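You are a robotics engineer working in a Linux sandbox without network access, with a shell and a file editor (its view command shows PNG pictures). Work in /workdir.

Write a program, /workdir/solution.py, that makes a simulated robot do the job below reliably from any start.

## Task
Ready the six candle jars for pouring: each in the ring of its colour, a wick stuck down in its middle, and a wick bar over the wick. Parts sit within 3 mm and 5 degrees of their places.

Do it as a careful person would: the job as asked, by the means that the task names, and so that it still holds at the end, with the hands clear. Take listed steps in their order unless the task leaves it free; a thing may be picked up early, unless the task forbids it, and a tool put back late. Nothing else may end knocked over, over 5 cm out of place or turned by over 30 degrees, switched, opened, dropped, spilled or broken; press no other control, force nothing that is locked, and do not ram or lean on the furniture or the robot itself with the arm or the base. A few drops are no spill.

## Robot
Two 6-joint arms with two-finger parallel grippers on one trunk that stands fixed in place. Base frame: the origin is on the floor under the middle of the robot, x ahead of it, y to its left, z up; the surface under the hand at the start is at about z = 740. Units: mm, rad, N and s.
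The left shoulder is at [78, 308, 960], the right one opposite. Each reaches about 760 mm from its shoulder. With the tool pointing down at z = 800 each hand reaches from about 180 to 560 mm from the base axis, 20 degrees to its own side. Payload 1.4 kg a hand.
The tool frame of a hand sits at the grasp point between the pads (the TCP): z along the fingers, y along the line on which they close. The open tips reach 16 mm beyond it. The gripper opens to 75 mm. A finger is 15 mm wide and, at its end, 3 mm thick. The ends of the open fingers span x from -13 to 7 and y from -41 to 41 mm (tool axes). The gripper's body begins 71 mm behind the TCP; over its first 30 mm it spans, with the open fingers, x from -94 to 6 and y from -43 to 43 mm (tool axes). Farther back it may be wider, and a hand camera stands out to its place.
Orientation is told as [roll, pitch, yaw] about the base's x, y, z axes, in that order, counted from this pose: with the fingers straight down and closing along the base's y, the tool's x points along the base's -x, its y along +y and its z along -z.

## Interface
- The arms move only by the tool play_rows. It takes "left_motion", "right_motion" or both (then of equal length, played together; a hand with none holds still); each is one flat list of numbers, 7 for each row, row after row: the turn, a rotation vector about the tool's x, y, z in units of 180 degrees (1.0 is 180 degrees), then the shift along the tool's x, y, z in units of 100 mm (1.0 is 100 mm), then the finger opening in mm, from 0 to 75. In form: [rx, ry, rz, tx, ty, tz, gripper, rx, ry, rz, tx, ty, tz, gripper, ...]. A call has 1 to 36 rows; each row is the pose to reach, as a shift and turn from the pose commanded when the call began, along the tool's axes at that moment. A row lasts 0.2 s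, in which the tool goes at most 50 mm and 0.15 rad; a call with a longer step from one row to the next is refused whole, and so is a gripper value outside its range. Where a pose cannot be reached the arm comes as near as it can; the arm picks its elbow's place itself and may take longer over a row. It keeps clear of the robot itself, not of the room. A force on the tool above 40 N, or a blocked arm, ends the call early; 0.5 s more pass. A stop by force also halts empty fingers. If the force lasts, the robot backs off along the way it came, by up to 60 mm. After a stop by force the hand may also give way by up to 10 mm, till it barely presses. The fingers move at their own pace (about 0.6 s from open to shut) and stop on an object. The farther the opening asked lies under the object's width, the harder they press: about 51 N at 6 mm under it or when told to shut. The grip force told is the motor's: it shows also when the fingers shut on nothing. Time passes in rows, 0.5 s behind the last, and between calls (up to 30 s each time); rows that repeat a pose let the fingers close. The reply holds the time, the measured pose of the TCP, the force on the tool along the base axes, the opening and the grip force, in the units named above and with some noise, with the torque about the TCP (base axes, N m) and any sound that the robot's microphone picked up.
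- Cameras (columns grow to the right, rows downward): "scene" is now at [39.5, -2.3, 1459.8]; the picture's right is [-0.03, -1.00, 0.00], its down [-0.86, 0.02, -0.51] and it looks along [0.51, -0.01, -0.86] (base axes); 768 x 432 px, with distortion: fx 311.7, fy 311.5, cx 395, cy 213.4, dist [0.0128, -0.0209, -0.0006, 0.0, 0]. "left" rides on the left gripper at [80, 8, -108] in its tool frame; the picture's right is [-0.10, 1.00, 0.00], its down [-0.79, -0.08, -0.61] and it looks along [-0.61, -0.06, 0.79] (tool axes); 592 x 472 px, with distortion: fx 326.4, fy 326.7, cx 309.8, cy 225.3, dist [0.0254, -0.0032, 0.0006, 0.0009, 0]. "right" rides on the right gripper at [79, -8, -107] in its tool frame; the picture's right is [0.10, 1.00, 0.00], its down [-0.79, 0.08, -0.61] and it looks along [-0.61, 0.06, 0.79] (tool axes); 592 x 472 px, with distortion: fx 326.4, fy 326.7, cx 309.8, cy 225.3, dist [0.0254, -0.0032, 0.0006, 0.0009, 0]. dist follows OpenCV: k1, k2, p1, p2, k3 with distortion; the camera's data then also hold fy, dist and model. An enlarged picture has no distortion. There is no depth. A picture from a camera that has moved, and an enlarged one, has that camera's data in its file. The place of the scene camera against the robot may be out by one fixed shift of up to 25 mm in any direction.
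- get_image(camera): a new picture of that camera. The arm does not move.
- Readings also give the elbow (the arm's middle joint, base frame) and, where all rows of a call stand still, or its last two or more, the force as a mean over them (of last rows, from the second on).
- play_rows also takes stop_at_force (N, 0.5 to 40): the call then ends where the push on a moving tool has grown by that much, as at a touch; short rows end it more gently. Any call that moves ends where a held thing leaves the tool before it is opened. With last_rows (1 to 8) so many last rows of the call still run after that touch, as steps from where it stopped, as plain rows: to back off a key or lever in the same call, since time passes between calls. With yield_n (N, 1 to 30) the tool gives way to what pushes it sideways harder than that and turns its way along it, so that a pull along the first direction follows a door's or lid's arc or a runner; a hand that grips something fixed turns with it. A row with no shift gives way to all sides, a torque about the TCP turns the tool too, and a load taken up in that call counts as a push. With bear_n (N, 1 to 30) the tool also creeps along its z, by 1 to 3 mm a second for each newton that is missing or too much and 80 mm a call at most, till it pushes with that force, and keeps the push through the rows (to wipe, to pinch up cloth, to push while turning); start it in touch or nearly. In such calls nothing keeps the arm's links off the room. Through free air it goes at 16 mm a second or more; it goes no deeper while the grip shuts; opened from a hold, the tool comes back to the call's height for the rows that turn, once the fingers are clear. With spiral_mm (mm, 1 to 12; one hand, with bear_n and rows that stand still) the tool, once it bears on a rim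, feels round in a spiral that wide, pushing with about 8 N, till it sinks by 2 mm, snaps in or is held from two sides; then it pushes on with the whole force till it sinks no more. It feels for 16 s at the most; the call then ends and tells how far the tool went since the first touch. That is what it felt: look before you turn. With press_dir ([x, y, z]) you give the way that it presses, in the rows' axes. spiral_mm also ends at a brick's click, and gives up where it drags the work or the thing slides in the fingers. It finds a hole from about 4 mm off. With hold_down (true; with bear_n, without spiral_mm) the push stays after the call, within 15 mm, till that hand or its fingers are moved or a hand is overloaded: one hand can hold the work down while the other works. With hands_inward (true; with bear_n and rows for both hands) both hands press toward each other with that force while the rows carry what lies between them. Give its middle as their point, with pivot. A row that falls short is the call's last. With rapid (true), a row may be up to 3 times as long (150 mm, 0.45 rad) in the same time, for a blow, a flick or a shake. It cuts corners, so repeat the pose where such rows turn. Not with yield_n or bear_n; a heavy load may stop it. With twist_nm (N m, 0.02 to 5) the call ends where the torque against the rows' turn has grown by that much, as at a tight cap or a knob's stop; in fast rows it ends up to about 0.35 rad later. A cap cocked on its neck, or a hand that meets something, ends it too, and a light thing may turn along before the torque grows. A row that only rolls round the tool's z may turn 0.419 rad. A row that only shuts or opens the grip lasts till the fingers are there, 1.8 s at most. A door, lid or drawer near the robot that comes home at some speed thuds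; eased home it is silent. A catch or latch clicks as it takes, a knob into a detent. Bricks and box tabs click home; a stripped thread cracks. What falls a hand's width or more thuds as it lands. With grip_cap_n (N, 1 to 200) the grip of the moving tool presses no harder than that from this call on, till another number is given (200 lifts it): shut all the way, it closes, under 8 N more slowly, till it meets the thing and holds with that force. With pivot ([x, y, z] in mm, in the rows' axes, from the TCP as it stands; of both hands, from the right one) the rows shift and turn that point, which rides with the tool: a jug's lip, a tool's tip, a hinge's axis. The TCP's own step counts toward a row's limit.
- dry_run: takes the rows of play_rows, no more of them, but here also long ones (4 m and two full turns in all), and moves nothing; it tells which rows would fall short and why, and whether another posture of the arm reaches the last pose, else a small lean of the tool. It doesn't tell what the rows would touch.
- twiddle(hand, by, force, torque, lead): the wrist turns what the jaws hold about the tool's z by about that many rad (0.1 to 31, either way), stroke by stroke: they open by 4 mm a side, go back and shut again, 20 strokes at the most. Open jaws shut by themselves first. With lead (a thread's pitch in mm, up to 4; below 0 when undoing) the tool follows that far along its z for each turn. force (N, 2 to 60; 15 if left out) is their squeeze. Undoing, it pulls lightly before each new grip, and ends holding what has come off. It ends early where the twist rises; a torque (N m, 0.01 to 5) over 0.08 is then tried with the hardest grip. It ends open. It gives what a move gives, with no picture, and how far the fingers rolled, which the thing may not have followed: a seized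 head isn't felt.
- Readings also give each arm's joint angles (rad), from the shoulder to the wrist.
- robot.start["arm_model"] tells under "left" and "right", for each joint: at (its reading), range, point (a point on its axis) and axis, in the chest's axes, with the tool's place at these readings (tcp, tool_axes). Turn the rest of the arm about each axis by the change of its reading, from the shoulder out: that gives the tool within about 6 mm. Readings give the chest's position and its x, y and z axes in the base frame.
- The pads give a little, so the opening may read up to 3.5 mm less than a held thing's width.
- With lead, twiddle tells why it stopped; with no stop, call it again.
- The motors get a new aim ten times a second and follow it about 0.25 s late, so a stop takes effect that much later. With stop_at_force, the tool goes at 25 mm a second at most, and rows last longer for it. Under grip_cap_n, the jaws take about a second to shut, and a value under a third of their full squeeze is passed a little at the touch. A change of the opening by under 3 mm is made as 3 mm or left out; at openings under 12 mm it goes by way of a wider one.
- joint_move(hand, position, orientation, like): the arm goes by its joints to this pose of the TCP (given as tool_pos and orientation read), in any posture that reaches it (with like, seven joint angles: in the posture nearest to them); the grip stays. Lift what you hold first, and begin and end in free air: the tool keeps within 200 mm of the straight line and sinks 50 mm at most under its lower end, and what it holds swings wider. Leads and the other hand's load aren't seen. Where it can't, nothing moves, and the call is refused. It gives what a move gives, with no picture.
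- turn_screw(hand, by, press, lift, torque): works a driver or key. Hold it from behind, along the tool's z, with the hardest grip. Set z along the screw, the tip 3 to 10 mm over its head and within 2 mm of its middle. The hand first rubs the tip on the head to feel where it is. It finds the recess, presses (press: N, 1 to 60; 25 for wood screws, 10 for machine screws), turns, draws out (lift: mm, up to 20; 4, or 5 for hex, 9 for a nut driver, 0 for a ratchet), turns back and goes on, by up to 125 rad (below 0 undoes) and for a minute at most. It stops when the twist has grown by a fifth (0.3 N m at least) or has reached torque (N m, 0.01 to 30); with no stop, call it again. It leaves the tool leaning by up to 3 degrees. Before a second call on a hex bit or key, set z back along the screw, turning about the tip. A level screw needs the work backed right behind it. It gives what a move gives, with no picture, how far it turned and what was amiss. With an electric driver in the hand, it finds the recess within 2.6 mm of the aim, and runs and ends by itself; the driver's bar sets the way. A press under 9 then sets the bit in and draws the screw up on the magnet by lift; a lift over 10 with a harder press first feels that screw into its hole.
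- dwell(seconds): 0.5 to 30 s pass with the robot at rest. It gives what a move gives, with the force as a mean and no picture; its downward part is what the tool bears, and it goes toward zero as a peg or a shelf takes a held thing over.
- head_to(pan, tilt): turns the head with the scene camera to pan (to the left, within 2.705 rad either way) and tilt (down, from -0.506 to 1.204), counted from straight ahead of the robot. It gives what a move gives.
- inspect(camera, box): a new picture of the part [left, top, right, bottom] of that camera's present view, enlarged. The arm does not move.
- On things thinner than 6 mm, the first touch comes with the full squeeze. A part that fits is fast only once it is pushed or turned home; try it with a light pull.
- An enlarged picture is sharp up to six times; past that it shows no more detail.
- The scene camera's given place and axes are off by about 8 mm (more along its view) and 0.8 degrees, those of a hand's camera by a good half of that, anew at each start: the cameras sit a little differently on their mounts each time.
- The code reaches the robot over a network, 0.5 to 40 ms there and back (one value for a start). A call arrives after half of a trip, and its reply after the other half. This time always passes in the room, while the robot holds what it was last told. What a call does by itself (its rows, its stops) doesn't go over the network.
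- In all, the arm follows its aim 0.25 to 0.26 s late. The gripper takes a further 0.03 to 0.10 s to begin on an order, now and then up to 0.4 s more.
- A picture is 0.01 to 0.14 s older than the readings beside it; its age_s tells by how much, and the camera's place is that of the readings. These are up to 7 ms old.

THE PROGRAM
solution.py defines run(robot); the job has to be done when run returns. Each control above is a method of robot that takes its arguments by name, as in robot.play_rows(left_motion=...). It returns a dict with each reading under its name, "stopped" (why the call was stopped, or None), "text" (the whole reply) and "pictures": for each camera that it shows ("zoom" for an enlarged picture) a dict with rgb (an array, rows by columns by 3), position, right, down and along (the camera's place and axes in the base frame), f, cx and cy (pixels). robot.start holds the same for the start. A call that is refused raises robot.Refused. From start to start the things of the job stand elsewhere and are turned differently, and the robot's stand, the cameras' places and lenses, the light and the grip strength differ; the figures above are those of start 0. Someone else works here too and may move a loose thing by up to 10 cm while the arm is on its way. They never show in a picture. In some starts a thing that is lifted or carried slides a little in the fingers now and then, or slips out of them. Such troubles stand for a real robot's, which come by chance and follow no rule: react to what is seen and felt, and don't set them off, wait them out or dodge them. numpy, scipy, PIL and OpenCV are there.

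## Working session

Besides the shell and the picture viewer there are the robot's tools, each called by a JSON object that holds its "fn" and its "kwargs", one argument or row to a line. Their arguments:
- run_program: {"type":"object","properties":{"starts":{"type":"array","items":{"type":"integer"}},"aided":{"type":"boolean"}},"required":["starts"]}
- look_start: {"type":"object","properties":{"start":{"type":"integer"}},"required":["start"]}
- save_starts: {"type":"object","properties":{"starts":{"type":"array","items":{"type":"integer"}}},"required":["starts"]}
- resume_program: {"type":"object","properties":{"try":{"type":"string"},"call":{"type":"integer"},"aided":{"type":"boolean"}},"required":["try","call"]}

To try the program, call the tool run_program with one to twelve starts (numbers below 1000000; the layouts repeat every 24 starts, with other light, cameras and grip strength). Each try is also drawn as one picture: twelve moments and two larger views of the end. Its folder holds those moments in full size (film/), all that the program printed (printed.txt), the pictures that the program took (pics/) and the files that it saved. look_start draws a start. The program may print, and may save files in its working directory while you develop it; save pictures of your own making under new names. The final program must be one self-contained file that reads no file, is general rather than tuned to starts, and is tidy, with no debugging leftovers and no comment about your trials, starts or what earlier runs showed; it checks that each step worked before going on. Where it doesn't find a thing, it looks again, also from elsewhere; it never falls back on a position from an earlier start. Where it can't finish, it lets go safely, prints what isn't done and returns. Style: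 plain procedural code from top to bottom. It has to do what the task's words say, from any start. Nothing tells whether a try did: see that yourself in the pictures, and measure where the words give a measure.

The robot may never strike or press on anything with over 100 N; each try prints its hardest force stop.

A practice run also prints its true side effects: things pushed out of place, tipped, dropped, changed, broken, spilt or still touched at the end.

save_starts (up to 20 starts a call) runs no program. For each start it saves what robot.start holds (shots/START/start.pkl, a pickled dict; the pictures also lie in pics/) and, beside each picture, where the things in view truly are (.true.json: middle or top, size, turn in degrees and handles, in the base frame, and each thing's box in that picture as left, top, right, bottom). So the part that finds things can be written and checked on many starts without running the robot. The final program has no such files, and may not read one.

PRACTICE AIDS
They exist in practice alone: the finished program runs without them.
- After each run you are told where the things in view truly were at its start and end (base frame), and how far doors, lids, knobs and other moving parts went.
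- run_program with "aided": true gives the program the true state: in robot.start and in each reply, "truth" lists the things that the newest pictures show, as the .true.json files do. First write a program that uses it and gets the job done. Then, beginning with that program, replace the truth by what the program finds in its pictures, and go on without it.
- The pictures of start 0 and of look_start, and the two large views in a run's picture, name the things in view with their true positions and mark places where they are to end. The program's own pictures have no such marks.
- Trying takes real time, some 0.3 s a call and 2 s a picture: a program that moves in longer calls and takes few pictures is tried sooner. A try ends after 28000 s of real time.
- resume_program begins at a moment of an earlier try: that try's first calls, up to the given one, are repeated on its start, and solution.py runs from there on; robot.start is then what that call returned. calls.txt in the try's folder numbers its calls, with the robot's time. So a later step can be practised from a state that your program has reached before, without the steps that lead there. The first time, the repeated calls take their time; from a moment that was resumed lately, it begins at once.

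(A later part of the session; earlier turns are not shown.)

```bash
cd /workdir && cat src/g_hands.py
```

```text
# ---------------------------------------------------------------- picking up and setting down
# While a part is held, arm.hold is its pose in the tool's axes. The pads centre what they hold, so
# held parts show by how much the fingers lie beside where the calibration has them: arm.aside.

WEIGHT = {"jar": 1.0, "wick": 0.0, "bar": 0.1}
GRIP_RANGE = {"jar": (51.0, 61.0), "wick": (0.8, 6.0), "bar": (12.5, 20.0)}
MISFIT_ACCEPTED = {"jar": 0.9, "wick": 0.65, "bar": 0.65}


def travel(scene, arm, goal, load=None):
    """Takes the hand, with the thing that it holds, to a posture in free air."""
    points = apply(arm.hold, part_skin(load.kind)) if load else np.zeros((0, 3))
    follow(arm, [[q] for q in route(arm, goal, obstacles(scene, load), points)])


def park(scene, arm):
    if np.abs(arm.q - parked(arm)).max() > 0.1:
        travel(scene, arm, parked(arm))
        synchronise(arm)


def slide(arm, tool, pace=0.5, free=True):
    follow(arm, [straight(arm, tool_pose(arm), tool)], pace, free)


def rise(arm, height):
    slide(arm, shifted(tool_pose(arm), height * EZ), free=False)


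def held_pose(arm):
    return tool_pose(arm) @ arm.hold


def holds(arm, kind):
    return GRIP_RANGE[kind][0] < arm.width < GRIP_RANGE[kind][1]


def check_grip(arm, kind):
    if not holds(arm, kind):
        raise Trouble("the fingers do not hold the %s" % kind)


def grip(arm, kind):
    set_grip(arm, 0)
    check_grip(arm, kind)


def unstick(arm, wick):
    """Rocks a held wick, so that its glue does not take the jar along."""
    q, wick.stuck = arm.q.copy(), False
    for turn in (0.022, 0.0):
        follow(arm, [[q + [0, 0, 0, 0, turn, 0]]], 0.3, False)


def hover_over(scene, stance):
    """Takes the open hand to a stance's height above it, and gives the view from there."""
    stance.arm.grip = stance.opening
    travel(scene, stance.arm, nearest_joints(stance.arm, shifted(stance.tool, stance.lift * EZ)))
    return look(stance.arm)


def see_again(scene, view, thing):
    """Where a view from the hand shows a thing that is about to be taken."""
    if thing.ring is not None:
        seen = see_seated(scene, view, thing.kind, thing.ring, thing.pose)
        if seen is None:
            thing.good = None
            raise Trouble("the %s is not seen at its ring" % thing.kind)
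        return seen
    near, far = (recognise(scene, view, thing.kind, thing.pose, 0.12, shift) for shift in ((3, 3, 0.7), (8, 8, 0.7)))
    seen = far if far and (not near or far.merit > 1.2 * near.merit) else near
    note("pick", view, thing.kind, thing.pose, seen and seen.pose, seen and seen.support)  # DEV
    if seen is None:
        scene.misses.append(thing.pose)
        raise Trouble("the %s is not where it was" % thing.kind)
    return seen.pose


def reach_for(scene, thing, stance):
    """Brings the open fingers round a thing, and moves the stance to where the thing is found."""
    arm, kind = stance.arm, thing.kind
    seen = see_again(scene, hover_over(scene, stance), thing)
    change, thing.pose = upright(seen) @ inv(upright(thing.pose)), seen
    stance.tool, stance.part = change @ stance.tool, change @ stance.part
    slide(arm, shifted(stance.tool, 7 * EZ))
    aim(arm, TCP, stance.tool[:3, 3], 1.0)
    sink(arm, TCP, stance.tool[2, 3])
    miss = tool_pose(arm)[:3, 3] - stance.tool[:3, 3]
    note("reached", None, miss)  # DEV
    if miss[2] > 3:
        sink(arm, TCP, stance.tool[2, 3])
    if tool_pose(arm)[2, 3] > stance.tool[2, 3] + 5:
        raise Trouble("the fingers do not get down to the %s" % kind)


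def take(scene, thing, stance):
    """Grips a thing. The pads centre it and turn it their way, but leave its swing between them as it is."""
    arm = stance.arm
    reach_for(scene, thing, stance)
    grip(arm, thing.kind)
    planned = inv(stance.tool) @ stance.part
    arm.hold = nudged(planned, step_to(planned, inv(tool_pose(arm)) @ stance.part) * [1, 0, 1, 0, 1, 0])
    note("grip", None, thing.kind, arm.hold[:3, 3], arm.width)  # DEV
    arm.load = WEIGHT[thing.kind]
    for other in stack(scene, thing.ring) if thing.ring is not None else ():
        other.stuck = False
    if thing.kind == "wick" and thing.ring is not None:
        unstick(arm, thing)
    thing.ring = thing.good = None


def turn_bar(scene, thing, stance):
    """Turns a lying bar: open fingers close on it and open again, shut ones push its end round."""
    arm = stance.arm
    reach_for(scene, thing, stance)
    thing.pose = stance.part
    if stance.opening:
        set_grip(arm, 0)
        note("pinch", None, stance.arm.width)  # DEV
        let_go(arm, arm.width + 15, stance.lift)
    else:
        slide(arm, shifted(stance.tool, stance.stroke), 0.2)
        note("swung", None, tool_pose(arm)[:3, 3] - stance.tool[:3, 3] - stance.stroke)  # DEV
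        rise(arm, stance.lift)


def let_go(arm, opening, lift):
    set_grip(arm, min(opening, OPEN))
    arm.hold, arm.load = None, 0.0
    rise(arm, lift)


def see_load(arm, kind, inside=None):
    """Takes a picture and corrects the hold by it; the part may have slid and swung between the pads.

    A bar may be seen end-on and a wick may be hidden inside a jar; then the grip alone shows that they are held.
    """
    check_grip(arm, kind)
    view = look(arm)
    T, hidden = view.tool @ arm.hold, inside and jar_wall(view, inside.pose)
    swing = np.r_[np.cross(view.tool[:3, 1], view.tool[:3, :3] @ arm.hold[:3, 3]), view.tool[:3, 1]]
    fits = []
    for slip, sway in ((0.2, 0.2),) if inside else ((2.5, 1.5), (6.0, 6.0)):
        spread = np.c_[leeway((slip, 1.2, slip), (0.7 * DEG, 0, 0.7 * DEG), view.tool[:3, :3]), swing * sway * DEG]
        fits.append(fit(view, kind, T, spread, hidden))
        note("held", view, kind, T, fits[-1].pose, fits[-1].support, fits[-1].count)  # DEV
    seen = fits[-1] if fits[-1].support > fits[0].support + 0.07 else fits[0]
    if seen.support > 0.45:
        arm.hold = inv(view.tool) @ seen.pose
        if kind != "bar":
            arm.aside += 0.4 * (apply(arm.hold, GRIP_HEIGHT[kind] * EZ)[1] - arm.aside)
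    elif kind != "bar" and not inside:
        raise Trouble("the %s is not seen in the hand" % kind)
    view.masked |= cover(view, [apply(view.tool @ arm.hold, piece) for piece in PIECES[kind]])
    return view


def goal_for(scene, view, kind, ring):
    goal = see_goal(scene, view, kind, ring)
    if goal is None:
        raise Trouble("the jar is not seen in its ring")
    return goal[:3, 3]


def bring(arm, stance, place, pace=0.5):
    """Takes the held part straight to a place, turned as planned."""
    slide(arm, pose(place, stance.part[:3, :3]) @ inv(arm.hold), pace)


def carry_over(scene, thing, stance, aside=0.0):
    part = shifted(stance.part, stance.lift * EZ + aside)
    travel(scene, stance.arm, nearest_joints(stance.arm, part @ inv(stance.arm.hold)), thing)


def lower(arm, goal, depth, tolerance):
    """Lowers the held part's foot through goal and on by depth, and gives how far above goal it ends."""
    foot = arm.hold[:3, 3]
    miss = aim(arm, foot, goal, tolerance)
    note("aimed", None, miss, held_pose(arm)[:3, 3] - goal)  # DEV
    sink(arm, foot, goal[2] - depth)
    note("sunk", None, held_pose(arm)[:3, 3] - goal, lean(held_pose(arm)) / DEG)  # DEV
    return held_pose(arm)[2, 3] - goal[2]


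def set_down(scene, thing, stance):
    """Sets the held thing down on the table or the card."""
    arm = stance.arm
    carry_over(scene, thing, stance)
    bring(arm, stance, stance.part[:3, 3] + 8 * EZ)
    lower(arm, stance.part[:3, 3], 1.5, 2.0)
    thing.pose = stance.part
    let_go(arm, RELEASE_OPENING[thing.kind], stance.lift)


def place_jar(scene, stance, ring, aside):
    arm = stance.arm
    goal = goal_for(scene, see_load(arm, "jar"), "jar", ring)
    for _ in range(3):
        bring(arm, stance, goal + (POCKET_DEPTH + 8) * EZ)
        goal = goal_for(scene, see_load(arm, "jar"), "jar", ring) + aside
        lower(arm, goal + (POCKET_DEPTH - 2) * EZ, 2.0, 0.6)
        glide(arm, arm.hold[:3, 3], goal - 1.5 * EZ)
        note("down", None, held_pose(arm)[:3, 3] - goal, lean(held_pose(arm)) / DEG)  # DEV
        if held_pose(arm)[2, 3] < goal[2] + POCKET_DEPTH / 2:
            return
    raise Trouble("the jar does not go into its ring")


def stand_wick(arm, goal):
    """Stands the held wick on the floor of a jar, and gives by how much it misses the goal."""
    lower(arm, goal, 1.0, 0.5)
    for _ in range(3):
        if np.linalg.norm(held_pose(arm)[:2, 3] - goal[:2]) > 1.0:
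            glide(arm, arm.hold[:3, 3], goal + 6 * EZ)
            lower(arm, goal, 1.0, 0.5)
    return (held_pose(arm)[:3, 3] - goal) * [1, 1, 0]


def place_wick(scene, stance, ring):
    arm = stance.arm
    goal = goal_for(scene, see_load(arm, "wick"), "wick", ring)
    bring(arm, stance, goal + 8 * EZ)
    return stand_wick(arm, goal_for(scene, see_load(arm, "wick", seated(scene, "jar", ring)), "wick", ring))


def slot_offset(stance):
    """How far the middle of the slot lies beside that of the underside, for a bar that is held rolled."""
    return BAR_HEIGHT / 2 * (stance.part[:3, 2] * [1, 1, 0])


def see_wick(scene, view, ring):
    """Corrects a seated wick's place by a view from the hand, and gives what was measured."""
    seen, wick = measure(scene, view, "wick", ring), seated(scene, "wick", ring)
    if seen is None:
        wick.good = None
        raise Trouble("the wick is not seen in its jar")
    wick.pose = seen.pose
    return seen


def thread_bar(scene, stance, ring):
    """Brings the bar's slot down over the wick's tip."""
    arm, slot = stance.arm, slot_offset(stance)
    wick = see_wick(scene, see_load(arm, "bar"), ring)
    seated(scene, "wick", ring).stuck = False
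    tip = apply(wick.shown, WICK_HEIGHT * EZ)
    goal = apply(wick.goal, (SEAT_HEIGHT["bar"] - SEAT_HEIGHT["wick"]) * EZ)
    bring(arm, stance, tip - slot + 7 * EZ)
    lower(arm, tip - slot / 2, 5.0, 0.7)
    bring(arm, stance, goal - slot + 10 * EZ, 0.25)
    if held_pose(arm)[2, 3] > tip[2] - 8:
        raise Trouble("the bar does not go over the wick")


def land_bar(scene, stance, ring):
    """Sets the threaded bar on the jar's rim; held rolled, it touches with its lower edge first."""
    goal = goal_for(scene, see_load(stance.arm, "bar"), "bar", ring)
    touch = BAR_HALF[1] * np.sin(lean(stance.part))
    lower(stance.arm, goal - slot_offset(stance) + (touch + 2.5) * EZ, 2.5, 0.6)


def write_off(scene, thing):
    """Gives up a part that is not at its seat, with what was on it. A wick may show again once its bar is off."""
    if thing.kind == "wick" and seated(scene, "bar", thing.ring):
        thing.good, thing.unseen = False, 1
        scene.tries["press", thing.ring] = MOST_PRESSES
    else:
        scene.misses.append(thing.pose)
        lost = KINDS[KINDS.index(thing.kind):]
        scene.things = [other for other in scene.things if other.ring != thing.ring or other.kind not in lost]


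def check_seat(scene, view, thing):
    """Settles by a view from the hand whether a part sits well, sits amiss, or is not at its seat at all."""
    seen = measure(scene, view, thing.kind, thing.ring) or measure(scene, view, thing.kind, thing.ring, STRAY_LEEWAY)
    thing.looks += 1
    thing.unseen = 0 if seen else thing.unseen + 1
    if seen is None:
        if thing.unseen >= MOST_LOOKS:
            write_off(scene, thing)
        raise Trouble("the %s is not seen at its place" % thing.kind)
    note("CHECK", None, thing.kind, thing.ring, seen.misfit, lean(seen.pose) / DEG)  # DEV
    tries = scene.tries[thing.kind, thing.ring]
    caught = thing.kind == "jar" and lean(seen.pose) > CAUGHT and tries < 4 and len(stack(scene, thing.ring)) == 1
    accepted = np.clip(MISFIT_ACCEPTED[thing.kind] + 0.1 * (tries - 1), 0.65, 0.9)
    thing.pose, thing.good = seen.pose, seen.misfit < accepted and not caught


def place(scene, thing, stance, ring, threaded):
    """Seats the held thing and looks whether it sits well. A bar may be on its wick already."""
    arm, kind, off = stance.arm, thing.kind, 0.0
    if threaded:
        bring(arm, stance, held_pose(arm)[:3, 3] + 9 * EZ, 0.25)
    elif kind == "bar":
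        carry_over(scene, thing, stance, -20 * np.sign(stance.part[0, 1]) * stance.part[:3, 1])
        thread_bar(scene, stance, ring)
    else:
        carry_over(scene, thing, stance)
    if kind == "jar":
        place_jar(scene, stance, ring, np.clip(20 * thing.pose[:3, 2], -0.8, 0.8) * [1, 1, 0])
    elif kind == "wick":
        off = place_wick(scene, stance, ring)
    else:
        land_bar(scene, stance, ring)
    thing.pose = shifted(seat(scene, kind, ring), goal_shift(scene, kind, ring) + off)
    thing.ring, thing.good, thing.looks, thing.unseen = ring, None, 0, 0
    scene.tries[kind, ring] += 1
    scene.tries["press", ring] = 0
    let_go(arm, stance.opening, stance.lift)
    check_seat(scene, look(arm), thing)


# ---------------------------------------------------------------- sticking a wick down
# The glue takes only under a firm, straight push, and a nudge at the wick's end can undo it.

FIRM_PRESS, PRESS_TRIES = 15.0, 3
MOST_PRESSES = 3  # rounds of pressing, after which a wick that does not sit well is taken out again
DRIFT_ALLOWED = np.array([2.5, 1.2])  # of the pressing fingertips: along their heading and across it
WELL_CENTRED = 1.5


def reach_for_wick(scene, wick, stance):
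    """Brings the open fingertips evenly round a seated wick's end, and gives what was seen of the wick."""
    arm, point = stance.arm, PINCH + [0, stance.arm.aside, 0]
    stance.tool = pinch_pose(wick.pose, stance.tool[:3, :3])
    slide(arm, shifted(stance.tool, 8 * EZ))
    seen = see_wick(scene, look(arm), wick.ring)
    end = apply(seen.shown, PINCH_HEIGHT * EZ)
    for attempt in range(6):
        aim(arm, point, end, 0.45, 0.2 * DEG)
        sink(arm, point, end[2], free=True)
        relax(arm, 3)
        tool = tool_pose(arm)
        miss = apply(tool, point) - end
        note("at wick", None, miss @ rz(heading(-stance.tool[:3, 0])), tool[2, 1] / DEG)  # DEV
        uneven = max(abs(miss @ tool[:3, 1]) / 0.45, abs(tool[2, 1]) / (0.2 * DEG))
        if miss[2] < 3.5 and uneven < 1 + 0.1 * attempt ** 2:
            return seen
    raise Trouble("the fingers do not get down to the wick")


def centre_wick(scene, wick, stance):
    """Lifts a seated wick a little and sets it down in the middle."""
    arm, seen = stance.arm, reach_for_wick(scene, wick, stance)
    grip(arm, "wick")
    arm.hold = inv(tool_pose(arm)) @ seen.shown
    arm.hold[1, 3] += arm.aside - apply(arm.hold, PINCH_HEIGHT * EZ)[1]
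    unstick(arm, wick)
    glide(arm, arm.hold[:3, 3], held_pose(arm)[:3, 3] + 6 * EZ)
    wick.pose = shifted(wick.pose, (seen.goal - seen.shown)[:3, 3] + stand_wick(arm, seen.goal[:3, 3]))
    note("CENTRED", None, wick.ring, (seen.shown - seen.goal)[:3, 3], held_pose(arm)[:3, 3] - seen.goal[:3, 3])  # DEV
    set_grip(arm, stance.opening)
    arm.hold = None


def pinch_place(scene, arm, ring):
    """Where the fingertips are against a jar, by the hand's camera."""
    view = look(arm)
    jar = see_seated(scene, view, "jar", ring, seated(scene, "jar", ring).pose, STEADY_LEEWAY)
    if jar is None:
        raise Trouble("the jar is not seen in its ring")
    return apply(view.tool, PINCH) - apply(jar, JAR_HEIGHT * EZ)


def press_once(scene, wick, stance):
    """Pinches a seated wick's end and presses it down; tells whether it was pressed hard and straight enough.

    The fingers open just as the push ends: joints that relax under a held wick would tilt it.
    """
    arm = stance.arm
    reach_for_wick(scene, wick, stance)
    start = pinch_place(scene, arm, wick.ring)
    q0 = arm.q.copy()  # DEV
    grip(arm, "wick")
    force = bear_down(arm, PINCH - PINCH_HEIGHT * tool_pose(arm)[2, :3], FIRM_PRESS)
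    drift, felt = (pinch_place(scene, arm, wick.ring) - start) * [1, 1, 0], arm.force[2]
    held, H = apply(tool_pose(arm), PINCH), rz(heading(-stance.tool[:3, 0]))  # DEV
    wick.pose, arm.grip = shifted(wick.pose, drift / 2), stance.opening
    try:
        relax(arm, 1)
    except Trouble as trouble:
        report(trouble)
        set_grip(arm, stance.opening)
        return False
    note("PRESSED", None, wick.ring, dict(force=force, felt=felt, drift=drift @ H, h=start[2] - 26, rel=(apply(tool_pose(arm), PINCH) - held) @ H, tilt=np.arccos(-stance.tool[2, 2]) / DEG, bend=elbow_bend(q0) / DEG, hand=arm.hand))  # DEV
    across = rz(heading(stance.tool[:3, 0]))[:, :2]
    return felt > 0.6 * force and np.linalg.norm(drift @ across / DRIFT_ALLOWED) < 1


def check_wick(scene, arm, wick):
    """Looks whether a wick and its bar sit well. A view does not tell how far away a wick is, so it takes two."""
    view, parts = look(arm), stack(scene, wick.ring)[1:]
    for thing in parts:
        thing.looks, thing.good = 0, None
    for thing in parts:
        check_seat(scene, view, thing)
    stance = side_stance(scene, arm, wick.pose, unit((wick.pose - view.camera)[:3, 3] * [1, 1, 0]))
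    if stance:
        before = wick.pose  # DEV
        travel(scene, arm, stance.q)
        wick.good = None
        check_seat(scene, look(arm), wick)
        note("SIDE", None, wick.ring, (before - seated(scene, "jar", wick.ring).pose)[:2, 3], (wick.pose - seated(scene, "jar", wick.ring).pose)[:2, 3], wick_truth(wick))  # DEV


def press_wick(scene, wick):
    """Sticks a seated wick down in the middle of its jar."""
    stance = press_stance(scene, wick)
    scene.tries["press", wick.ring] += 1
    if stance is None:
        raise Trouble("no hand can press the wick of ring %d" % (wick.ring + 1))
    arm = stance.arm
    for other in scene.arms:
        if other is not arm:
            park(scene, other)
    scene.setbacks.append(stance.tool)
    arm.grip, wick.stuck = stance.opening, False
    travel(scene, arm, nearest_joints(arm, shifted(stance.tool, stance.lift * EZ)))
    try:
        for _ in range(PRESS_TRIES):
            off = (wick.pose - seat(scene, "wick", wick.ring))[:3, 3] - goal_shift(scene, "wick", wick.ring)
            if np.linalg.norm(off[:2]) > WELL_CENTRED:
                centre_wick(scene, wick, stance)
            wick.stuck = press_once(scene, wick, stance)
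            if wick.stuck:
                break
    finally:
        if arm.grip < stance.opening:
            arm.grip, arm.hold = stance.opening, None
            relax(arm, 2)
        wick.good = None
        slide(arm, shifted(stance.tool, stance.lift * EZ))
    check_wick(scene, arm, wick)
    if wick.stuck and wick.good:
        scene.setbacks.pop()
        scene.tries["press", wick.ring] = 0
```

```bash
cd /workdir && cat src/h_job.py; cat devrun.py; cat devtools.py
```

```text
# ---------------------------------------------------------------- the job

PATIENCE = 20  # rounds that may pass without one more part sitting well
MOST_SEARCHES = 3


def set_up(scene):
    """Gets the arms out of the way, finds the board, and calibrates both arms against it."""
    for arm in scene.arms:
        synchronise(arm)
        follow(arm, [[parked(arm)]])
    find_board(scene)
    scene.poster = find_poster(scene)
    for arm in scene.arms:
        calibrate_arm(arm, scene.board)


def back_off(scene, move, stance):
    """After a setback: sets down what the hand still holds, or else just clears away."""
    arm, thing = move.pick.arm, move.thing
    try:
        if arm.hold is not None and holds(arm, thing.kind):
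            rise(arm, max(5.0, BOARD_TOP + WICK_HEIGHT + 8 - held_pose(arm)[2, 3]))
            spot = cheapest(there.get(move.pick.hold) for there in ways_to_leave(scene, thing))
            set_down(scene, thing, spot or move.pick)
            return
    except Trouble as trouble:
        report(trouble)
    let_go(arm, arm.width + 14, np.clip(stance.tool[2, 3] + stance.lift - tool_pose(arm)[2, 3], 0, 65))


def make_move(scene, move):
    """Carries a move out, and tells whether it went without a setback."""
    note("MOVE", None, move.thing.kind, move.thing.pose, move.ring, move.pick.arm.hand, move.cost, move.pick.tool, move.place and move.place.tool)  # DEV
    thing, stance = move.thing, move.pick
    threaded = thing.kind == "bar" and thing.ring is not None and thing.ring == move.ring
    try:
        if move.place is None:
            scene.setbacks.append(stance.tool)
            turn_bar(scene, thing, stance)
            return True
        take(scene, thing, stance)
        if not threaded:
            rise(stance.arm, stance.lift)
            check_grip(stance.arm, thing.kind)
        stance = move.place
        if move.ring is None:
            set_down(scene, thing, stance)
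        else:
            place(scene, thing, stance, move.ring, threaded)
        return True
    except Trouble as trouble:
        report(trouble)
        scene.setbacks.append(stance.tool)
        scene.tries["setback", thing.kind] += 1
        back_off(scene, move, stance)
        return False


def look_at_seat(scene, thing):
    """Checks a seated part that is in doubt with a hand's camera, each time from another side."""
    top = stack(scene, thing.ring)[-1]
    stance = cheapest(all_stances(scene, top.kind, top.pose, "place", top).values())
    note("DOUBT", None, thing.kind, thing.ring)  # DEV
    if stance is None:
        thing.good = False
        return
    scene.setbacks.append(stance.tool)
    check_seat(scene, hover_over(scene, stance), thing)


def hand_views(scene, arm):
    """Views of the table from a hand."""
    for yaw, reach in ((35, 250), (35, 430), (0, 430), (0, 250), (-40, 250), (-40, 430)):
        R = rz(SIDE[arm.hand] * yaw * DEG)
        tool = pose(shoulder(arm.hand) + R @ [reach, 0, -50], R @ tool_axes(0, 5 * DEG))
        if stance_cost(arm, tool, 0, [arm.grip], obstacles(scene)) < np.inf:
            travel(scene, arm, joints_for(arm, tool))
            yield look(arm)


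def search_for(scene, kind):
    """Looks for missing parts from elsewhere: in other parts of the scene camera's view, then with the hands."""
    scene.tries["search", kind] += 1
    scene.misses += [thing.pose for thing in of_kind(scene, kind)
                     if thing.ring is None and not misses_at(scene, thing.pose) and not ways_to_take(scene, thing)]
    for x, y in product((300, 720), (520, 0, -520)):
        if is_short(scene, kind):
            view = zoom_on_table(scene, x, y, (220, 280))
            note("SEARCH", view, kind)  # DEV
            add_confirmed(scene, finds(scene, [(view, candidates(scene, view, kind))], kind, 0.12 * (kind == "jar")))
    for arm in scene.arms:
        for view in hand_views(scene, arm) if is_short(scene, kind) else ():
            note("SEARCH", view, kind)  # DEV
            near = [T for T in candidates(scene, view, kind) if np.linalg.norm((T - view.camera)[:3, 3]) < 480]
            add_loose(scene, finds(scene, [(view, near)], kind, -0.15 * (kind == "bar")))
            if not is_short(scene, kind):
                break
        park(scene, arm)


def choose_move(scene, kind):
    """The next move toward seating the parts of this kind; where there is none, missing parts are searched for."""
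    while open_rings(scene, kind):
        move = (preparing_move(scene) if kind == "jar" else None) or next_move(scene, kind)
        if move or scene.tries["search", kind] >= MOST_SEARCHES:
            return move
        search_for(scene, kind)
    return None


def wicks_to_press(scene):
    """The seated wicks that are off their middle or not stuck down. Threading a bar may undo the glue."""
    stacks = [stack(scene, ring) for ring in range(len(RINGS)) if scene.tries["press", ring] < MOST_PRESSES]
    return [parts[1] for parts in stacks if len(parts) > 1 and parts[0].good
            and (not parts[1].good or parts[-1].good and not parts[1].stuck)]


def one_round(scene):
    """Looks the table over and does the next thing; tells whether there was anything to do."""
    for arm in scene.arms:
        park(scene, arm)
    survey(scene)
    note("SURVEY", None, [sum(t.ring is None for t in of_kind(scene, k)) for k in KINDS], "%.0f s" % time.process_time())  # DEV
    LOG.append(("things", pickle.dumps([scene.things, scene.board, scene.cards, scene.poster, [a.calibration for a in scene.arms]])))  # DEV
    doubtful = [thing for ring in range(len(RINGS)) for thing in stack(scene, ring) if thing.good is None]
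    if doubtful:
        look_at_seat(scene, doubtful[0])
        return True
    move = None if wicks_to_press(scene) else next(filter(None, (choose_move(scene, kind) for kind in KINDS)), None)
    if move and not make_move(scene, move):
        return True
    wicks = wicks_to_press(scene)
    for wick in wicks:
        press_wick(scene, wick)
    return bool(move or wicks)


def run(robot):
    scene = SimpleNamespace(robot=robot, arms=[make_arm(robot, hand) for hand in SIDE], things=[], cards=[],
                            setbacks=[], misses=[], tries=Counter())
    SCENES.append(scene)  # DEV
    try:
        set_up(scene)
    except Trouble as trouble:
        print("Nothing is done: %s." % trouble)
        return
    progress = [0]
    while len(progress) - np.argmax(progress) <= PATIENCE:
        try:
            if not one_round(scene):
                break
        except Trouble as trouble:
            report(trouble)
        progress.append(sum(bool(thing.good) for thing in scene.things))
    for kind in KINDS:
        for ring in range(len(RINGS)):
            if not is_done(scene, kind, ring):
                print("Not done: the %s of ring %d." % (kind, ring + 1))
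            elif kind == "wick" and not seated(scene, kind, ring).stuck:
                print("Not done: the wick of ring %d may not be stuck down." % (ring + 1))
plain_run = run
def final_truth(robot, scene):
    found = {}
    for ring in RINGS[[0, 2, 3, 5]]:
        pixels = project(scene.overview, apply(scene.board, block((40, 40), 0, 85) + ring))
        box = [int(v) for v in (*pixels.min(0), *pixels.max(0))]
        for t in robot.inspect(camera="scene", box=box).get("truth") or []:
            found[t["name"], tuple(t["centre"])] = t
    return list(found.values())
def run(robot):
    cv2.setNumThreads(1)
    try:
        plain_run(robot)
    except Exception:
        import traceback; print(traceback.format_exc()[-700:])
    try:
        LOG.append(("start truth", robot.start.get("truth")))
        if robot.start.get("truth"):
            LOG.append(("end truth", final_truth(robot, SCENES[0])))
            save_log(); bond_tests(SCENES[0])
    finally:
        save_log()
def parkall(scene):
    for arm in scene.arms: park(scene, arm)
def truth_near(truth, at, r=60):
    d = {}
    for t in sorted(truth or [], key=lambda t: -np.linalg.norm(np.array(t['centre']) - at)):
        if np.linalg.norm(np.array(t['centre']) - at) < r: d[t['name'][-4:].strip()] = t
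    return d
def peek(scene, near):
    pixels = project(scene.overview, block((45, 45), -20, 100) + near)
    box = [int(v) for v in (*pixels.min(0), *pixels.max(0))]
    d = truth_near(scene.robot.inspect(camera="scene", box=box).get("truth"), near + 45 * EZ, 55)
    return np.subtract(d['wick']['centre'], d['jar']['centre']) * [1, 1, 0] if 'jar' in d and 'wick' in d else None
def bond_stance(scene, ring):
    jar, bar = seated(scene, 'jar', ring), seated(scene, 'bar', ring)
    if not bar: return cheapest(all_stances(scene, 'jar', jar.pose, 'place', jar).values())
    found = []; columns = obstacles(scene, jar, bar); above = apply(bar.pose, part_skin('bar'))
    for arm, tilt, yaw in product(scene.arms, TILTS, range(-100, 101, 10)):
        part = pose(jar.pose[:3, 3], rz(yaw * DEG)); tool = part @ pose([0, 0, GRIP_HEIGHT['jar']], tool_axes(0, tilt))
        if within_limits(joints_for(arm, tool), 0.1):
            cost = stance_cost(arm, tool, 45.0, (68.0, THICKNESS['jar']), columns)
            if cost < np.inf:
                gap = min(clearance(columns_of('bar', bar.pose), apply(tool, hand_skin(arm.hand, w)[0])) for w in (68.0, THICKNESS['jar']))
                if gap > 2.0: found.append(SimpleNamespace(arm=arm, hold=None, part=part, tool=tool, lift=45.0, opening=68.0, cost=cost + 40 / gap))
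    return cheapest(found)
def held_truth(arm):
    view = look(arm); T = held_pose(arm); size = np.array(view.masked.shape[::-1])
    pixels = project(view, apply(T, prism(12, 45, 75)))
    low = np.clip(pixels.min(0), 0, size - 61); high = np.clip(np.maximum(pixels.max(0), low + 60), 0, size - 1)
    d = truth_near([e for e in LOG if e[0] == 'look'][-1][7], apply(T, 45 * EZ), 65)
    if 'wick' not in d or 'jar' not in d:
        d.update(truth_near(arm.robot.inspect(camera=arm.hand, box=[int(v) for v in (*low, *high)]).get('truth'), apply(T, 45 * EZ), 65))
    return d
def tilt_test(scene, ring, put_back=True):
    parkall(scene); jar, wick, bar = (seated(scene, k, ring) for k in KINDS); at = jar.pose[:3, 3].copy(); before = peek(scene, at)
    stance = bond_stance(scene, ring)
    if stance is None: note('RESULT', None, ring, None, before); return None
    arm = stance.arm; was = wick.stuck
    take(scene, jar, stance)
    scene.things = [t for t in scene.things if t is not wick and t is not bar]
    slide(arm, shifted(tool_pose(arm), 30 * EZ), 0.25, False); rise(arm, 50)
    slide(arm, shifted(tool_pose(arm), 50 * EZ + (np.linalg.norm((shoulder(arm.hand) - at)[:2]) - 440) * unit((shoulder(arm.hand) - at) * [1, 1, 0])))
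    T = tool_pose(arm); d0 = held_truth(arm)
    options = [nudged(T, np.r_[0, 0, 0, s * 46 * DEG, 0, 0]) for s in (1, -1)]
    T2 = min(options, key=lambda X: strain(joints_for(arm, X)) + 1e3 * (not within_limits(joints_for(arm, X), 0.05)))
    slide(arm, T2, 0.5); d = held_truth(arm)
    slide(arm, T, 0.5); d1 = held_truth(arm)
    rel = lambda d: np.r_[np.subtract(d['wick']['centre'], d['jar']['centre']), d['wick']['tilt'], d['jar']['tilt']] if 'wick' in d and 'jar' in d else np.full(5, np.nan)
    a, b, c = rel(d0), rel(d), rel(d1)
    stuck = None if np.isnan(a + b + c).any() else bool(abs(b[3] - b[4]) < 2.5 and np.linalg.norm((a - c)[:2]) < 2.5)
    note('RESULT', None, ring, stuck, before, a, b, c, was)
    if put_back:
        scene.tries['jar', ring] = 4
        place(scene, jar, stance, ring, False); parkall(scene); after = peek(scene, at)
        scene.things.append(wick); wick.pose = pose(jar.pose[:3, 3] + JAR_FLOOR * EZ + after); wick.looks = 0; wick.good = False; wick.stuck = False
    else:
        arm.grip = 0.0; jar.ring = None; T = held_pose(arm)
        spots = [s for s in free_spots(scene, jar)]
        for spot in sorted(spots, key=lambda s: np.linalg.norm(s[:2, 3] - shoulder(arm.hand)[:2]) + 300 * (np.linalg.norm(s[:2, 3] - shoulder(arm.hand)[:2]) < 270)):
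            turn = heading(spot[:3, 3] - shoulder(arm.hand)) - heading(at - shoulder(arm.hand)); part = pose(spot[:3, 3], rz(turn) @ stance.part[:3, :3])
            tool = part @ inv(arm.hold)
            if stance_cost(arm, tool, 45.0, (68.0,), obstacles(scene, jar)) < np.inf: break
        down = SimpleNamespace(arm=arm, part=part, tool=tool, lift=75.0, opening=68.0)
        set_down(scene, jar, down)
        scene.things += [make_thing('wick', shifted(part, 6 * EZ)), make_thing('bar', pose(part[:3, 3] + 56 * EZ, rz(turn + np.pi / 2)))]
    return stuck

def bond_tests(scene):
    scene.setbacks, out, left = [], '', [r for r in (3, 5, 4, 0, 2, 1) if seated(scene, 'wick', r)]
    print('job time %d' % next(e[2] for e in reversed(LOG) if e[0] == 'play'))
    while left:
        ring = next((r for r in left if bond_stance(scene, r)), left[0]); left.remove(ring)
        try: out += ' %d%s' % (ring, {True: 'S', False: 'FAIL', None: '?'}[tilt_test(scene, ring, False)])
        except Exception as e:
            out += ' %d!' % ring; note('BOND TROUBLE', None, repr(e))
            try:
                for arm in scene.arms:
                    if arm.hold is not None: let_go(arm, 75, 45.0)
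            except Exception: pass
    print('bonds', out)
def brief(x):
    if isinstance(x, np.ndarray) and x.shape == (4, 4): return '%s/%.1f/%.1f' % (x[:3, 3].round(1), heading(x[:3, 0]) / DEG, lean(x) / DEG)
    if isinstance(x, (float, np.floating)): return '%.2f' % x
    return str(x)
VIEWS = []
def pack(picture):
    p = dict(picture); p['rgb'] = cv2.imencode('.jpg', np.asarray(p['rgb']), [cv2.IMWRITE_JPEG_QUALITY, 96, cv2.IMWRITE_JPEG_SAMPLING_FACTOR, cv2.IMWRITE_JPEG_SAMPLING_FACTOR_444])[1]
    return p
def log_view(view, entry):
    view.number = len(VIEWS); VIEWS.append(0); LOG.append(entry)
NOTES_FILE = 'notes.txt'
def note(what, view, *values):
    number = getattr(view, 'number', None)
    LOG.append(('note', what, number, values))
    now = next((e[2] for e in reversed(LOG) if e[0] == 'play'), 0)
    print('%6.1f' % now, what, '#%d' % number if number is not None else '', *map(brief, values), file=open(NOTES_FILE, 'a'))
def save_log():
    pickle.dump(LOG, open('log.pkl', 'wb'))
SCENES = []
def wick_truth(wick):
    truth = [e for e in LOG if e[0] == 'look'][-1][7] or []; at = wick.pose[:3, 3] + 40 * EZ
    d = {t['name'][-4:].strip(): t for t in sorted(truth, key=lambda t: -np.linalg.norm(t['centre'] - at)) if np.linalg.norm(t['centre'] - at) < 55}
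    return np.subtract(d['wick']['centre'], d['jar']['centre'])[:2] if 'jar' in d and 'wick' in d else None
```

```bash
cd /workdir && cat t114.py && python3 t114.py 2>&1 | head -90
```

```text
from dev import *
np.set_printoptions(precision=1,suppress=True,linewidth=220,sign=' ',floatmode='fixed')
rows=[]
for run in sorted(glob.glob('runs/056_*')):
    L=load(run[5:]); last={}; t=0
    for e in L:
        if e[0]=='play': t=e[2]
        if e[0]=='note' and e[1]=='PRESSED': last[e[3][0]]=(t,e[3][1])
        if e[0]=='note' and e[1]=='RESULT' and e[3][1] is not None:
            r=e[3][0]; tt,d=last[r]
            rows.append((d['rel'][2],'%s ring %d %s t%d F%.0f/%.0f drift %s h %.1f rel %s tilt %d bend %d %s before %s'%(run[-2:],r,'ok  ' if e[3][1] else 'FAIL',tt,d['force'],d['felt'],d['drift'][:2],d['h'],d['rel'],d['tilt']+.5,d['bend'],d['hand'][0],e[3][2])+('' if e[3][1] else ' %s %s %s'%tuple(e[3][3:6]))))
for r in sorted(rows): print(r[1])
92 ring 5 ok   t910 F15/17 drift [ 1.1 -0.1] h -1.1 rel [ -3.9   0.3 -11.5] tilt 5 bend 47 r before [ 0.0  2.0  0.0]
85 ring 1 ok   t1166 F15/18 drift [-0.5 -0.3] h 1.3 rel [-1.5 -2.0 -7.8] tilt 33 bend 56 l before [ 0.0 -1.0  0.0]
84 ring 4 ok   t1480 F15/18 drift [ 0.3 -0.1] h 0.7 rel [-2.4  0.1 -7.2] tilt 25 bend 74 l before [-1.0  1.0  0.0]
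84 ring 5 ok   t1627 F15/16 drift [ 0.2 -0.4] h 1.6 rel [-0.1  0.3 -6.6] tilt 25 bend 57 l before [-1.0  1.0  0.0]
89 ring 5 ok   t1450 F15/17 drift [ 0.1  0.1] h -1.1 rel [-6.3 -3.0 -6.5] tilt 5 bend 41 r before [ 1.0  1.0  0.0]
91 ring 5 ok   t1319 F15/15 drift [ 0.2 -0.2] h 2.0 rel [-3.3  0.2 -6.5] tilt 5 bend 46 r before [ 0.0  0.0  0.0]
87 ring 5 ok   t1435 F15/16 drift [ 0.5  0.5] h 0.5 rel [-4.5 -1.4 -6.3] tilt 5 bend 57 r before [ 0.0  0.0  0.0]
89 ring 4 ok   t1330 F15/16 drift [ 0.2 -0.3] h -0.5 rel [-2.0  0.0 -6.2] tilt 25 bend 55 l before [ 0.0  0.0  0.0]
92 ring 1 ok   t1299 F15/15 drift [ 0.6  0.7] h 2.7 rel [-0.3  0.4 -6.2] tilt 33 bend 54 r before [ 0.0 -1.0  0.0]
87 ring 0 ok   t873 F14/17 drift [-1.6  0.4] h 2.2 rel [-1.8 -1.0 -6.1] tilt 33 bend 46 l before [-1.0 -1.0  0.0]
92 ring 4 ok   t1601 F15/17 drift [ 0.3 -0.4] h 2.0 rel [-1.9 -1.2 -6.0] tilt 25 bend 74 r before [ 1.0 -1.0  0.0]
94 ring 5 ok   t1445 F15/16 drift [-0.4  0.3] h 1.5 rel [-4.9 -0.2 -6.0] tilt 25 bend 72 r before [ 0.0  1.0  0.0]
86 ring 5 ok   t1700 F15/16 drift [ 0.4  0.5] h -0.2 rel [-3.8 -0.4 -5.8] tilt 5 bend 41 r before [ 1.0  1.0  0.0]
89 ring 3 ok   t1255 F15/16 drift [ 0.1 -0.3] h 2.1 rel [-2.8 -0.4 -5.8] tilt 25 bend 75 l before [ 0.0  0.0  0.0]
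84 ring 0 ok   t1049 F15/14 drift [ 0.8 -0.3] h 1.5 rel [-2.3 -0.6 -5.6] tilt 25 bend 51 l before [ 1.0  0.0  0.0]
93 ring 5 ok   t1315 F15/16 drift [ 0.4  0.4] h 1.0 rel [-6.0 -1.0 -5.4] tilt 5 bend 49 r before [ 0.0 -1.0  0.0]
87 ring 3 ok   t1164 F15/16 drift [ 1.4  0.1] h 2.1 rel [-3.8 -0.7 -5.4] tilt 25 bend 55 r before [ 1.0 -2.0  0.0]
95 ring 0 ok   t1322 F12/12 drift [ 0.8  0.8] h 3.1 rel [-4.2  0.3 -5.2] tilt 40 bend 74 l before [ 0.0 -2.0  0.0]
89 ring 0 ok   t981 F14/16 drift [ 1.4 -0.1] h 0.8 rel [-3.3 -0.1 -5.1] tilt 33 bend 56 l before [ 0.0 -1.0  0.0]
92 ring 2 ok   t1375 F15/18 drift [ 0.6 -0.2] h 0.4 rel [-0.4 -0.2 -5.1] tilt 25 bend 50 r before [ 0.0  0.0  0.0]
89 ring 1 ok   t1065 F12/14 drift [ 0.3 -0.3] h 0.7 rel [-1.5 -0.0 -5.0] tilt 40 bend 51 l before [-1.0 -1.0  0.0]
95 ring 1 ok   t1399 F14/15 drift [-0.3 -0.0] h 1.9 rel [-2.2  0.2 -4.9] tilt 33 bend 41 r before [-1.0  0.0  0.0]
95 ring 4 ok   t1630 F15/18 drift [ 0.3  0.3] h 2.2 rel [-3.1 -0.2 -4.7] tilt 25 bend 61 r before [-2.0  0.0  0.0]
94 ring 1 ok   t1103 F14/15 drift [-1.0  0.4] h 2.2 rel [-1.9 -0.5 -4.6] tilt 33 bend 49 l before [ 0.0  0.0  0.0]
95 ring 2 ok   t1484 F15/16 drift [ 0.5  0.1] h -0.8 rel [-3.7  0.2 -4.4] tilt 25 bend 42 r before [ 0.0  0.0  0.0]
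91 ring 3 ok   t1112 F15/16 drift [ 0.5 -0.1] h 1.7 rel [-2.9 -1.1 -4.4] tilt 5 bend 38 l before [ 1.0 -1.0  0.0]
92 ring 3 ok   t1515 F15/17 drift [ 0.5  0.2] h 1.7 rel [-7.4 -0.3 -4.3] tilt 25 bend 51 l before [ 2.0 -1.0  0.0]
86 ring 3 ok   t1429 F15/16 drift [ 0.4  0.1] h -0.1 rel [-3.7 -0.5 -4.2] tilt 25 bend 73 l before [-1.0 -1.0  0.0]
90 ring 4 ok   t1359 F15/16 drift [ 0.5 -0.3] h 0.2 rel [-4.1 -0.8 -4.0] tilt 25 bend 50 r before [-1.0 -1.0  0.0]
88 ring 0 ok   t952 F14/15 drift [ 1.1 -0.7] h 2.7 rel [-5.7 -0.1 -3.8] tilt 25 bend 52 l before [-1.0 -1.0  0.0]
94 ring 0 ok   t1022 F15/18 drift [ 0.8 -0.2] h 2.5 rel [-2.5 -1.4 -3.5] tilt 25 bend 45 l before [ 0.0  0.0  0.0]
85 ring 2 ok   t1244 F14/14 drift [-1.0 -0.1] h 0.6 rel [-0.9  0.5 -3.5] tilt 33 bend 41 r before [ 0.0 -1.0  0.0]
86 ring 4 ok   t1583 F15/16 drift [-0.0 -0.3] h -3.4 rel [ 0.2 -1.5 -3.4] tilt 25 bend 55 l before [ 0.0 -1.0  0.0]
93 ring 4 ok   t1247 F15/15 drift [ 0.6  0.8] h 0.5 rel [-2.9  1.3 -3.4] tilt 25 bend 63 l before [ 0.0  0.0  0.0]
93 ring 2 FAIL t1095 F15/16 drift [ 0.5  0.6] h 1.4 rel [-4.2  0.4 -3.0] tilt 25 bend 50 r before [-2.0 -1.0  0.0] [-2.0 -1.0 20.0  1.0  1.0] [-2.0 19.0  9.0 45.0 45.0] [-2.0  7.0 20.0  1.0  1.0]
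95 ring 5 ok   t1711 F15/16 drift [ 1.1  0.8] h 2.1 rel [-1.4 -0.2 -3.0] tilt 5 bend 39 r before [ 1.0  0.0  0.0]
94 ring 2 ok   t1184 F13/15 drift [ 0.7  0.4] h 0.3 rel [-3.6 -0.2 -2.7] tilt 33 bend 55 r before [-2.0  0.0  0.0]
90 ring 2 ok   t1148 F13/14 drift [ 1.2 -0.4] h 2.2 rel [-0.3 -1.3 -2.0] tilt 33 bend 54 r before [ 0.0  1.0  0.0]
93 ring 0 FAIL t907 F14/14 drift [ 1.4  0.1] h -0.1 rel [-1.7  0.9 -1.9] tilt 25 bend 49 l before [ 0.0 -1.0  0.0] [ 1.0 -1.0 20.0  1.0  1.0] [  1.0 -20.0   8.0  45.0  46.0] [ 1.0 -8.0 20.0  1.0  1.0]
88 ring 5 ok   t1473 F15/15 drift [ 0.7 -0.3] h 4.3 rel [-2.1 -0.5 -1.7] tilt 5 bend 42 r before [-1.0  0.0  0.0]
91 ring 2 ok   t1029 F15/16 drift [ 0.5 -0.1] h -0.5 rel [ 1.7  0.4 -1.6] tilt 25 bend 49 r before [-1.0 -1.0  0.0]
85 ring 3 ok   t1327 F15/17 drift [ 0.9 -0.5] h 1.4 rel [-3.0 -0.5 -1.5] tilt 5 bend 51 l before [ 2.0  0.0  0.0]
85 ring 0 ok   t957 F15/16 drift [ 1.2 -0.5] h 3.6 rel [-0.6 -0.7 -1.3] tilt 25 bend 50 l before [ 0.0  0.0  0.0]
90 ring 5 ok   t1446 F15/16 drift [ 0.8 -0.1] h -3.7 rel [-3.3 -1.0 -1.0] tilt 25 bend 72 r before [ 1.0  0.0  0.0]
90 ring 0 ok   t946 F15/15 drift [ 0.9 -0.1] h 0.4 rel [-0.7 -0.4 -0.8] tilt 25 bend 55 l before [-1.0  0.0  0.0]
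86 ring 2 ok   t1508 F15/16 drift [ 0.2  0.3] h 0.9 rel [ 0.9  0.9 -0.6] tilt 25 bend 43 r before [ 0.0  1.0  0.0]
84 ring 1 ok   t1138 F15/17 drift [ 0.7 -0.1] h 1.0 rel [ 1.4 -0.7 -0.6] tilt 33 bend 57 l before [ 0.0 -1.0  0.0]
85 ring 5 ok   t1516 F15/17 drift [ 0.2 -0.8] h 0.2 rel [-0.3 -1.4 -0.0] tilt 25 bend 57 l before [-1.0  1.0  0.0]
88 ring 1 ok   t1038 F11/12 drift [ 0.4 -0.3] h -1.9 rel [-1.1  0.2  0.4] tilt 33 bend 49 l before [-1.0  0.0  0.0]
93 ring 1 ok   t1015 F12/12 drift [-0.2 -0.2] h -2.8 rel [-1.6 -0.8  1.4] tilt 33 bend 46 l before [-1.0  0.0  0.0]
87 ring 2 ok   t1093 F15/16 drift [ 0.4  0.3] h -0.0 rel [ 1.5  0.1  1.4] tilt 25 bend 58 r before [-1.0 -1.0  0.0]
90 ring 1 ok   t1073 F13/15 drift [ 0.6  0.7] h -1.1 rel [-0.1 -0.4  1.5] tilt 33 bend 53 l before [ 1.0 -1.0  0.0]
94 ring 4 ok   t1341 F15/16 drift [ 0.0 -0.5] h -1.5 rel [-0.1  0.4  2.2] tilt 25 bend 51 r before [ 0.0  0.0  0.0]
91 ring 0 ok   t869 F15/15 drift [ 1.0  0.3] h 2.4 rel [ 5.1  0.4  3.1] tilt 25 bend 44 l before [-1.0 -1.0  0.0]
91 ring 1 ok   t952 F13/14 drift [ 1.1 -0.1] h 2.2 rel [ 0.3  0.1  4.3] tilt 33 bend 47 r before [ 0.0  1.0  0.0]
88 ring 3 FAIL t1214 F15/14 drift [ 0.5  0.0] h 1.4 rel [ 1.1 -0.1  5.0] tilt 5 bend 49 l before [ 1.0 -2.0  0.0] [ 1.0 -2.0 20.0  1.0  1.0] [  0.0 -20.0   8.0  45.0  46.0] [ 0.0 -8.0 20.0  1.0  1.0]
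84 ring 2 ok   t1246 F13/13 drift [ 0.4  0.2] h 1.5 rel [ 5.3 -0.0  5.6] tilt 33 bend 42 r before [-2.0 -1.0  0.0]
87 ring 1 ok   t959 F15/14 drift [ 1.1  0.3] h 2.1 rel [ 3.0  0.1  7.3] tilt 25 bend 37 r before [ 0.0 -2.0  0.0]
```

```bash
cd /workdir; ls runs | tail -15
```

```text
055_start60
055_start61
055_start62
056_start84
056_start85
056_start86
056_start87
056_start88
056_start89
056_start90
056_start91
056_start92
056_start93
056_start94
056_start95
```

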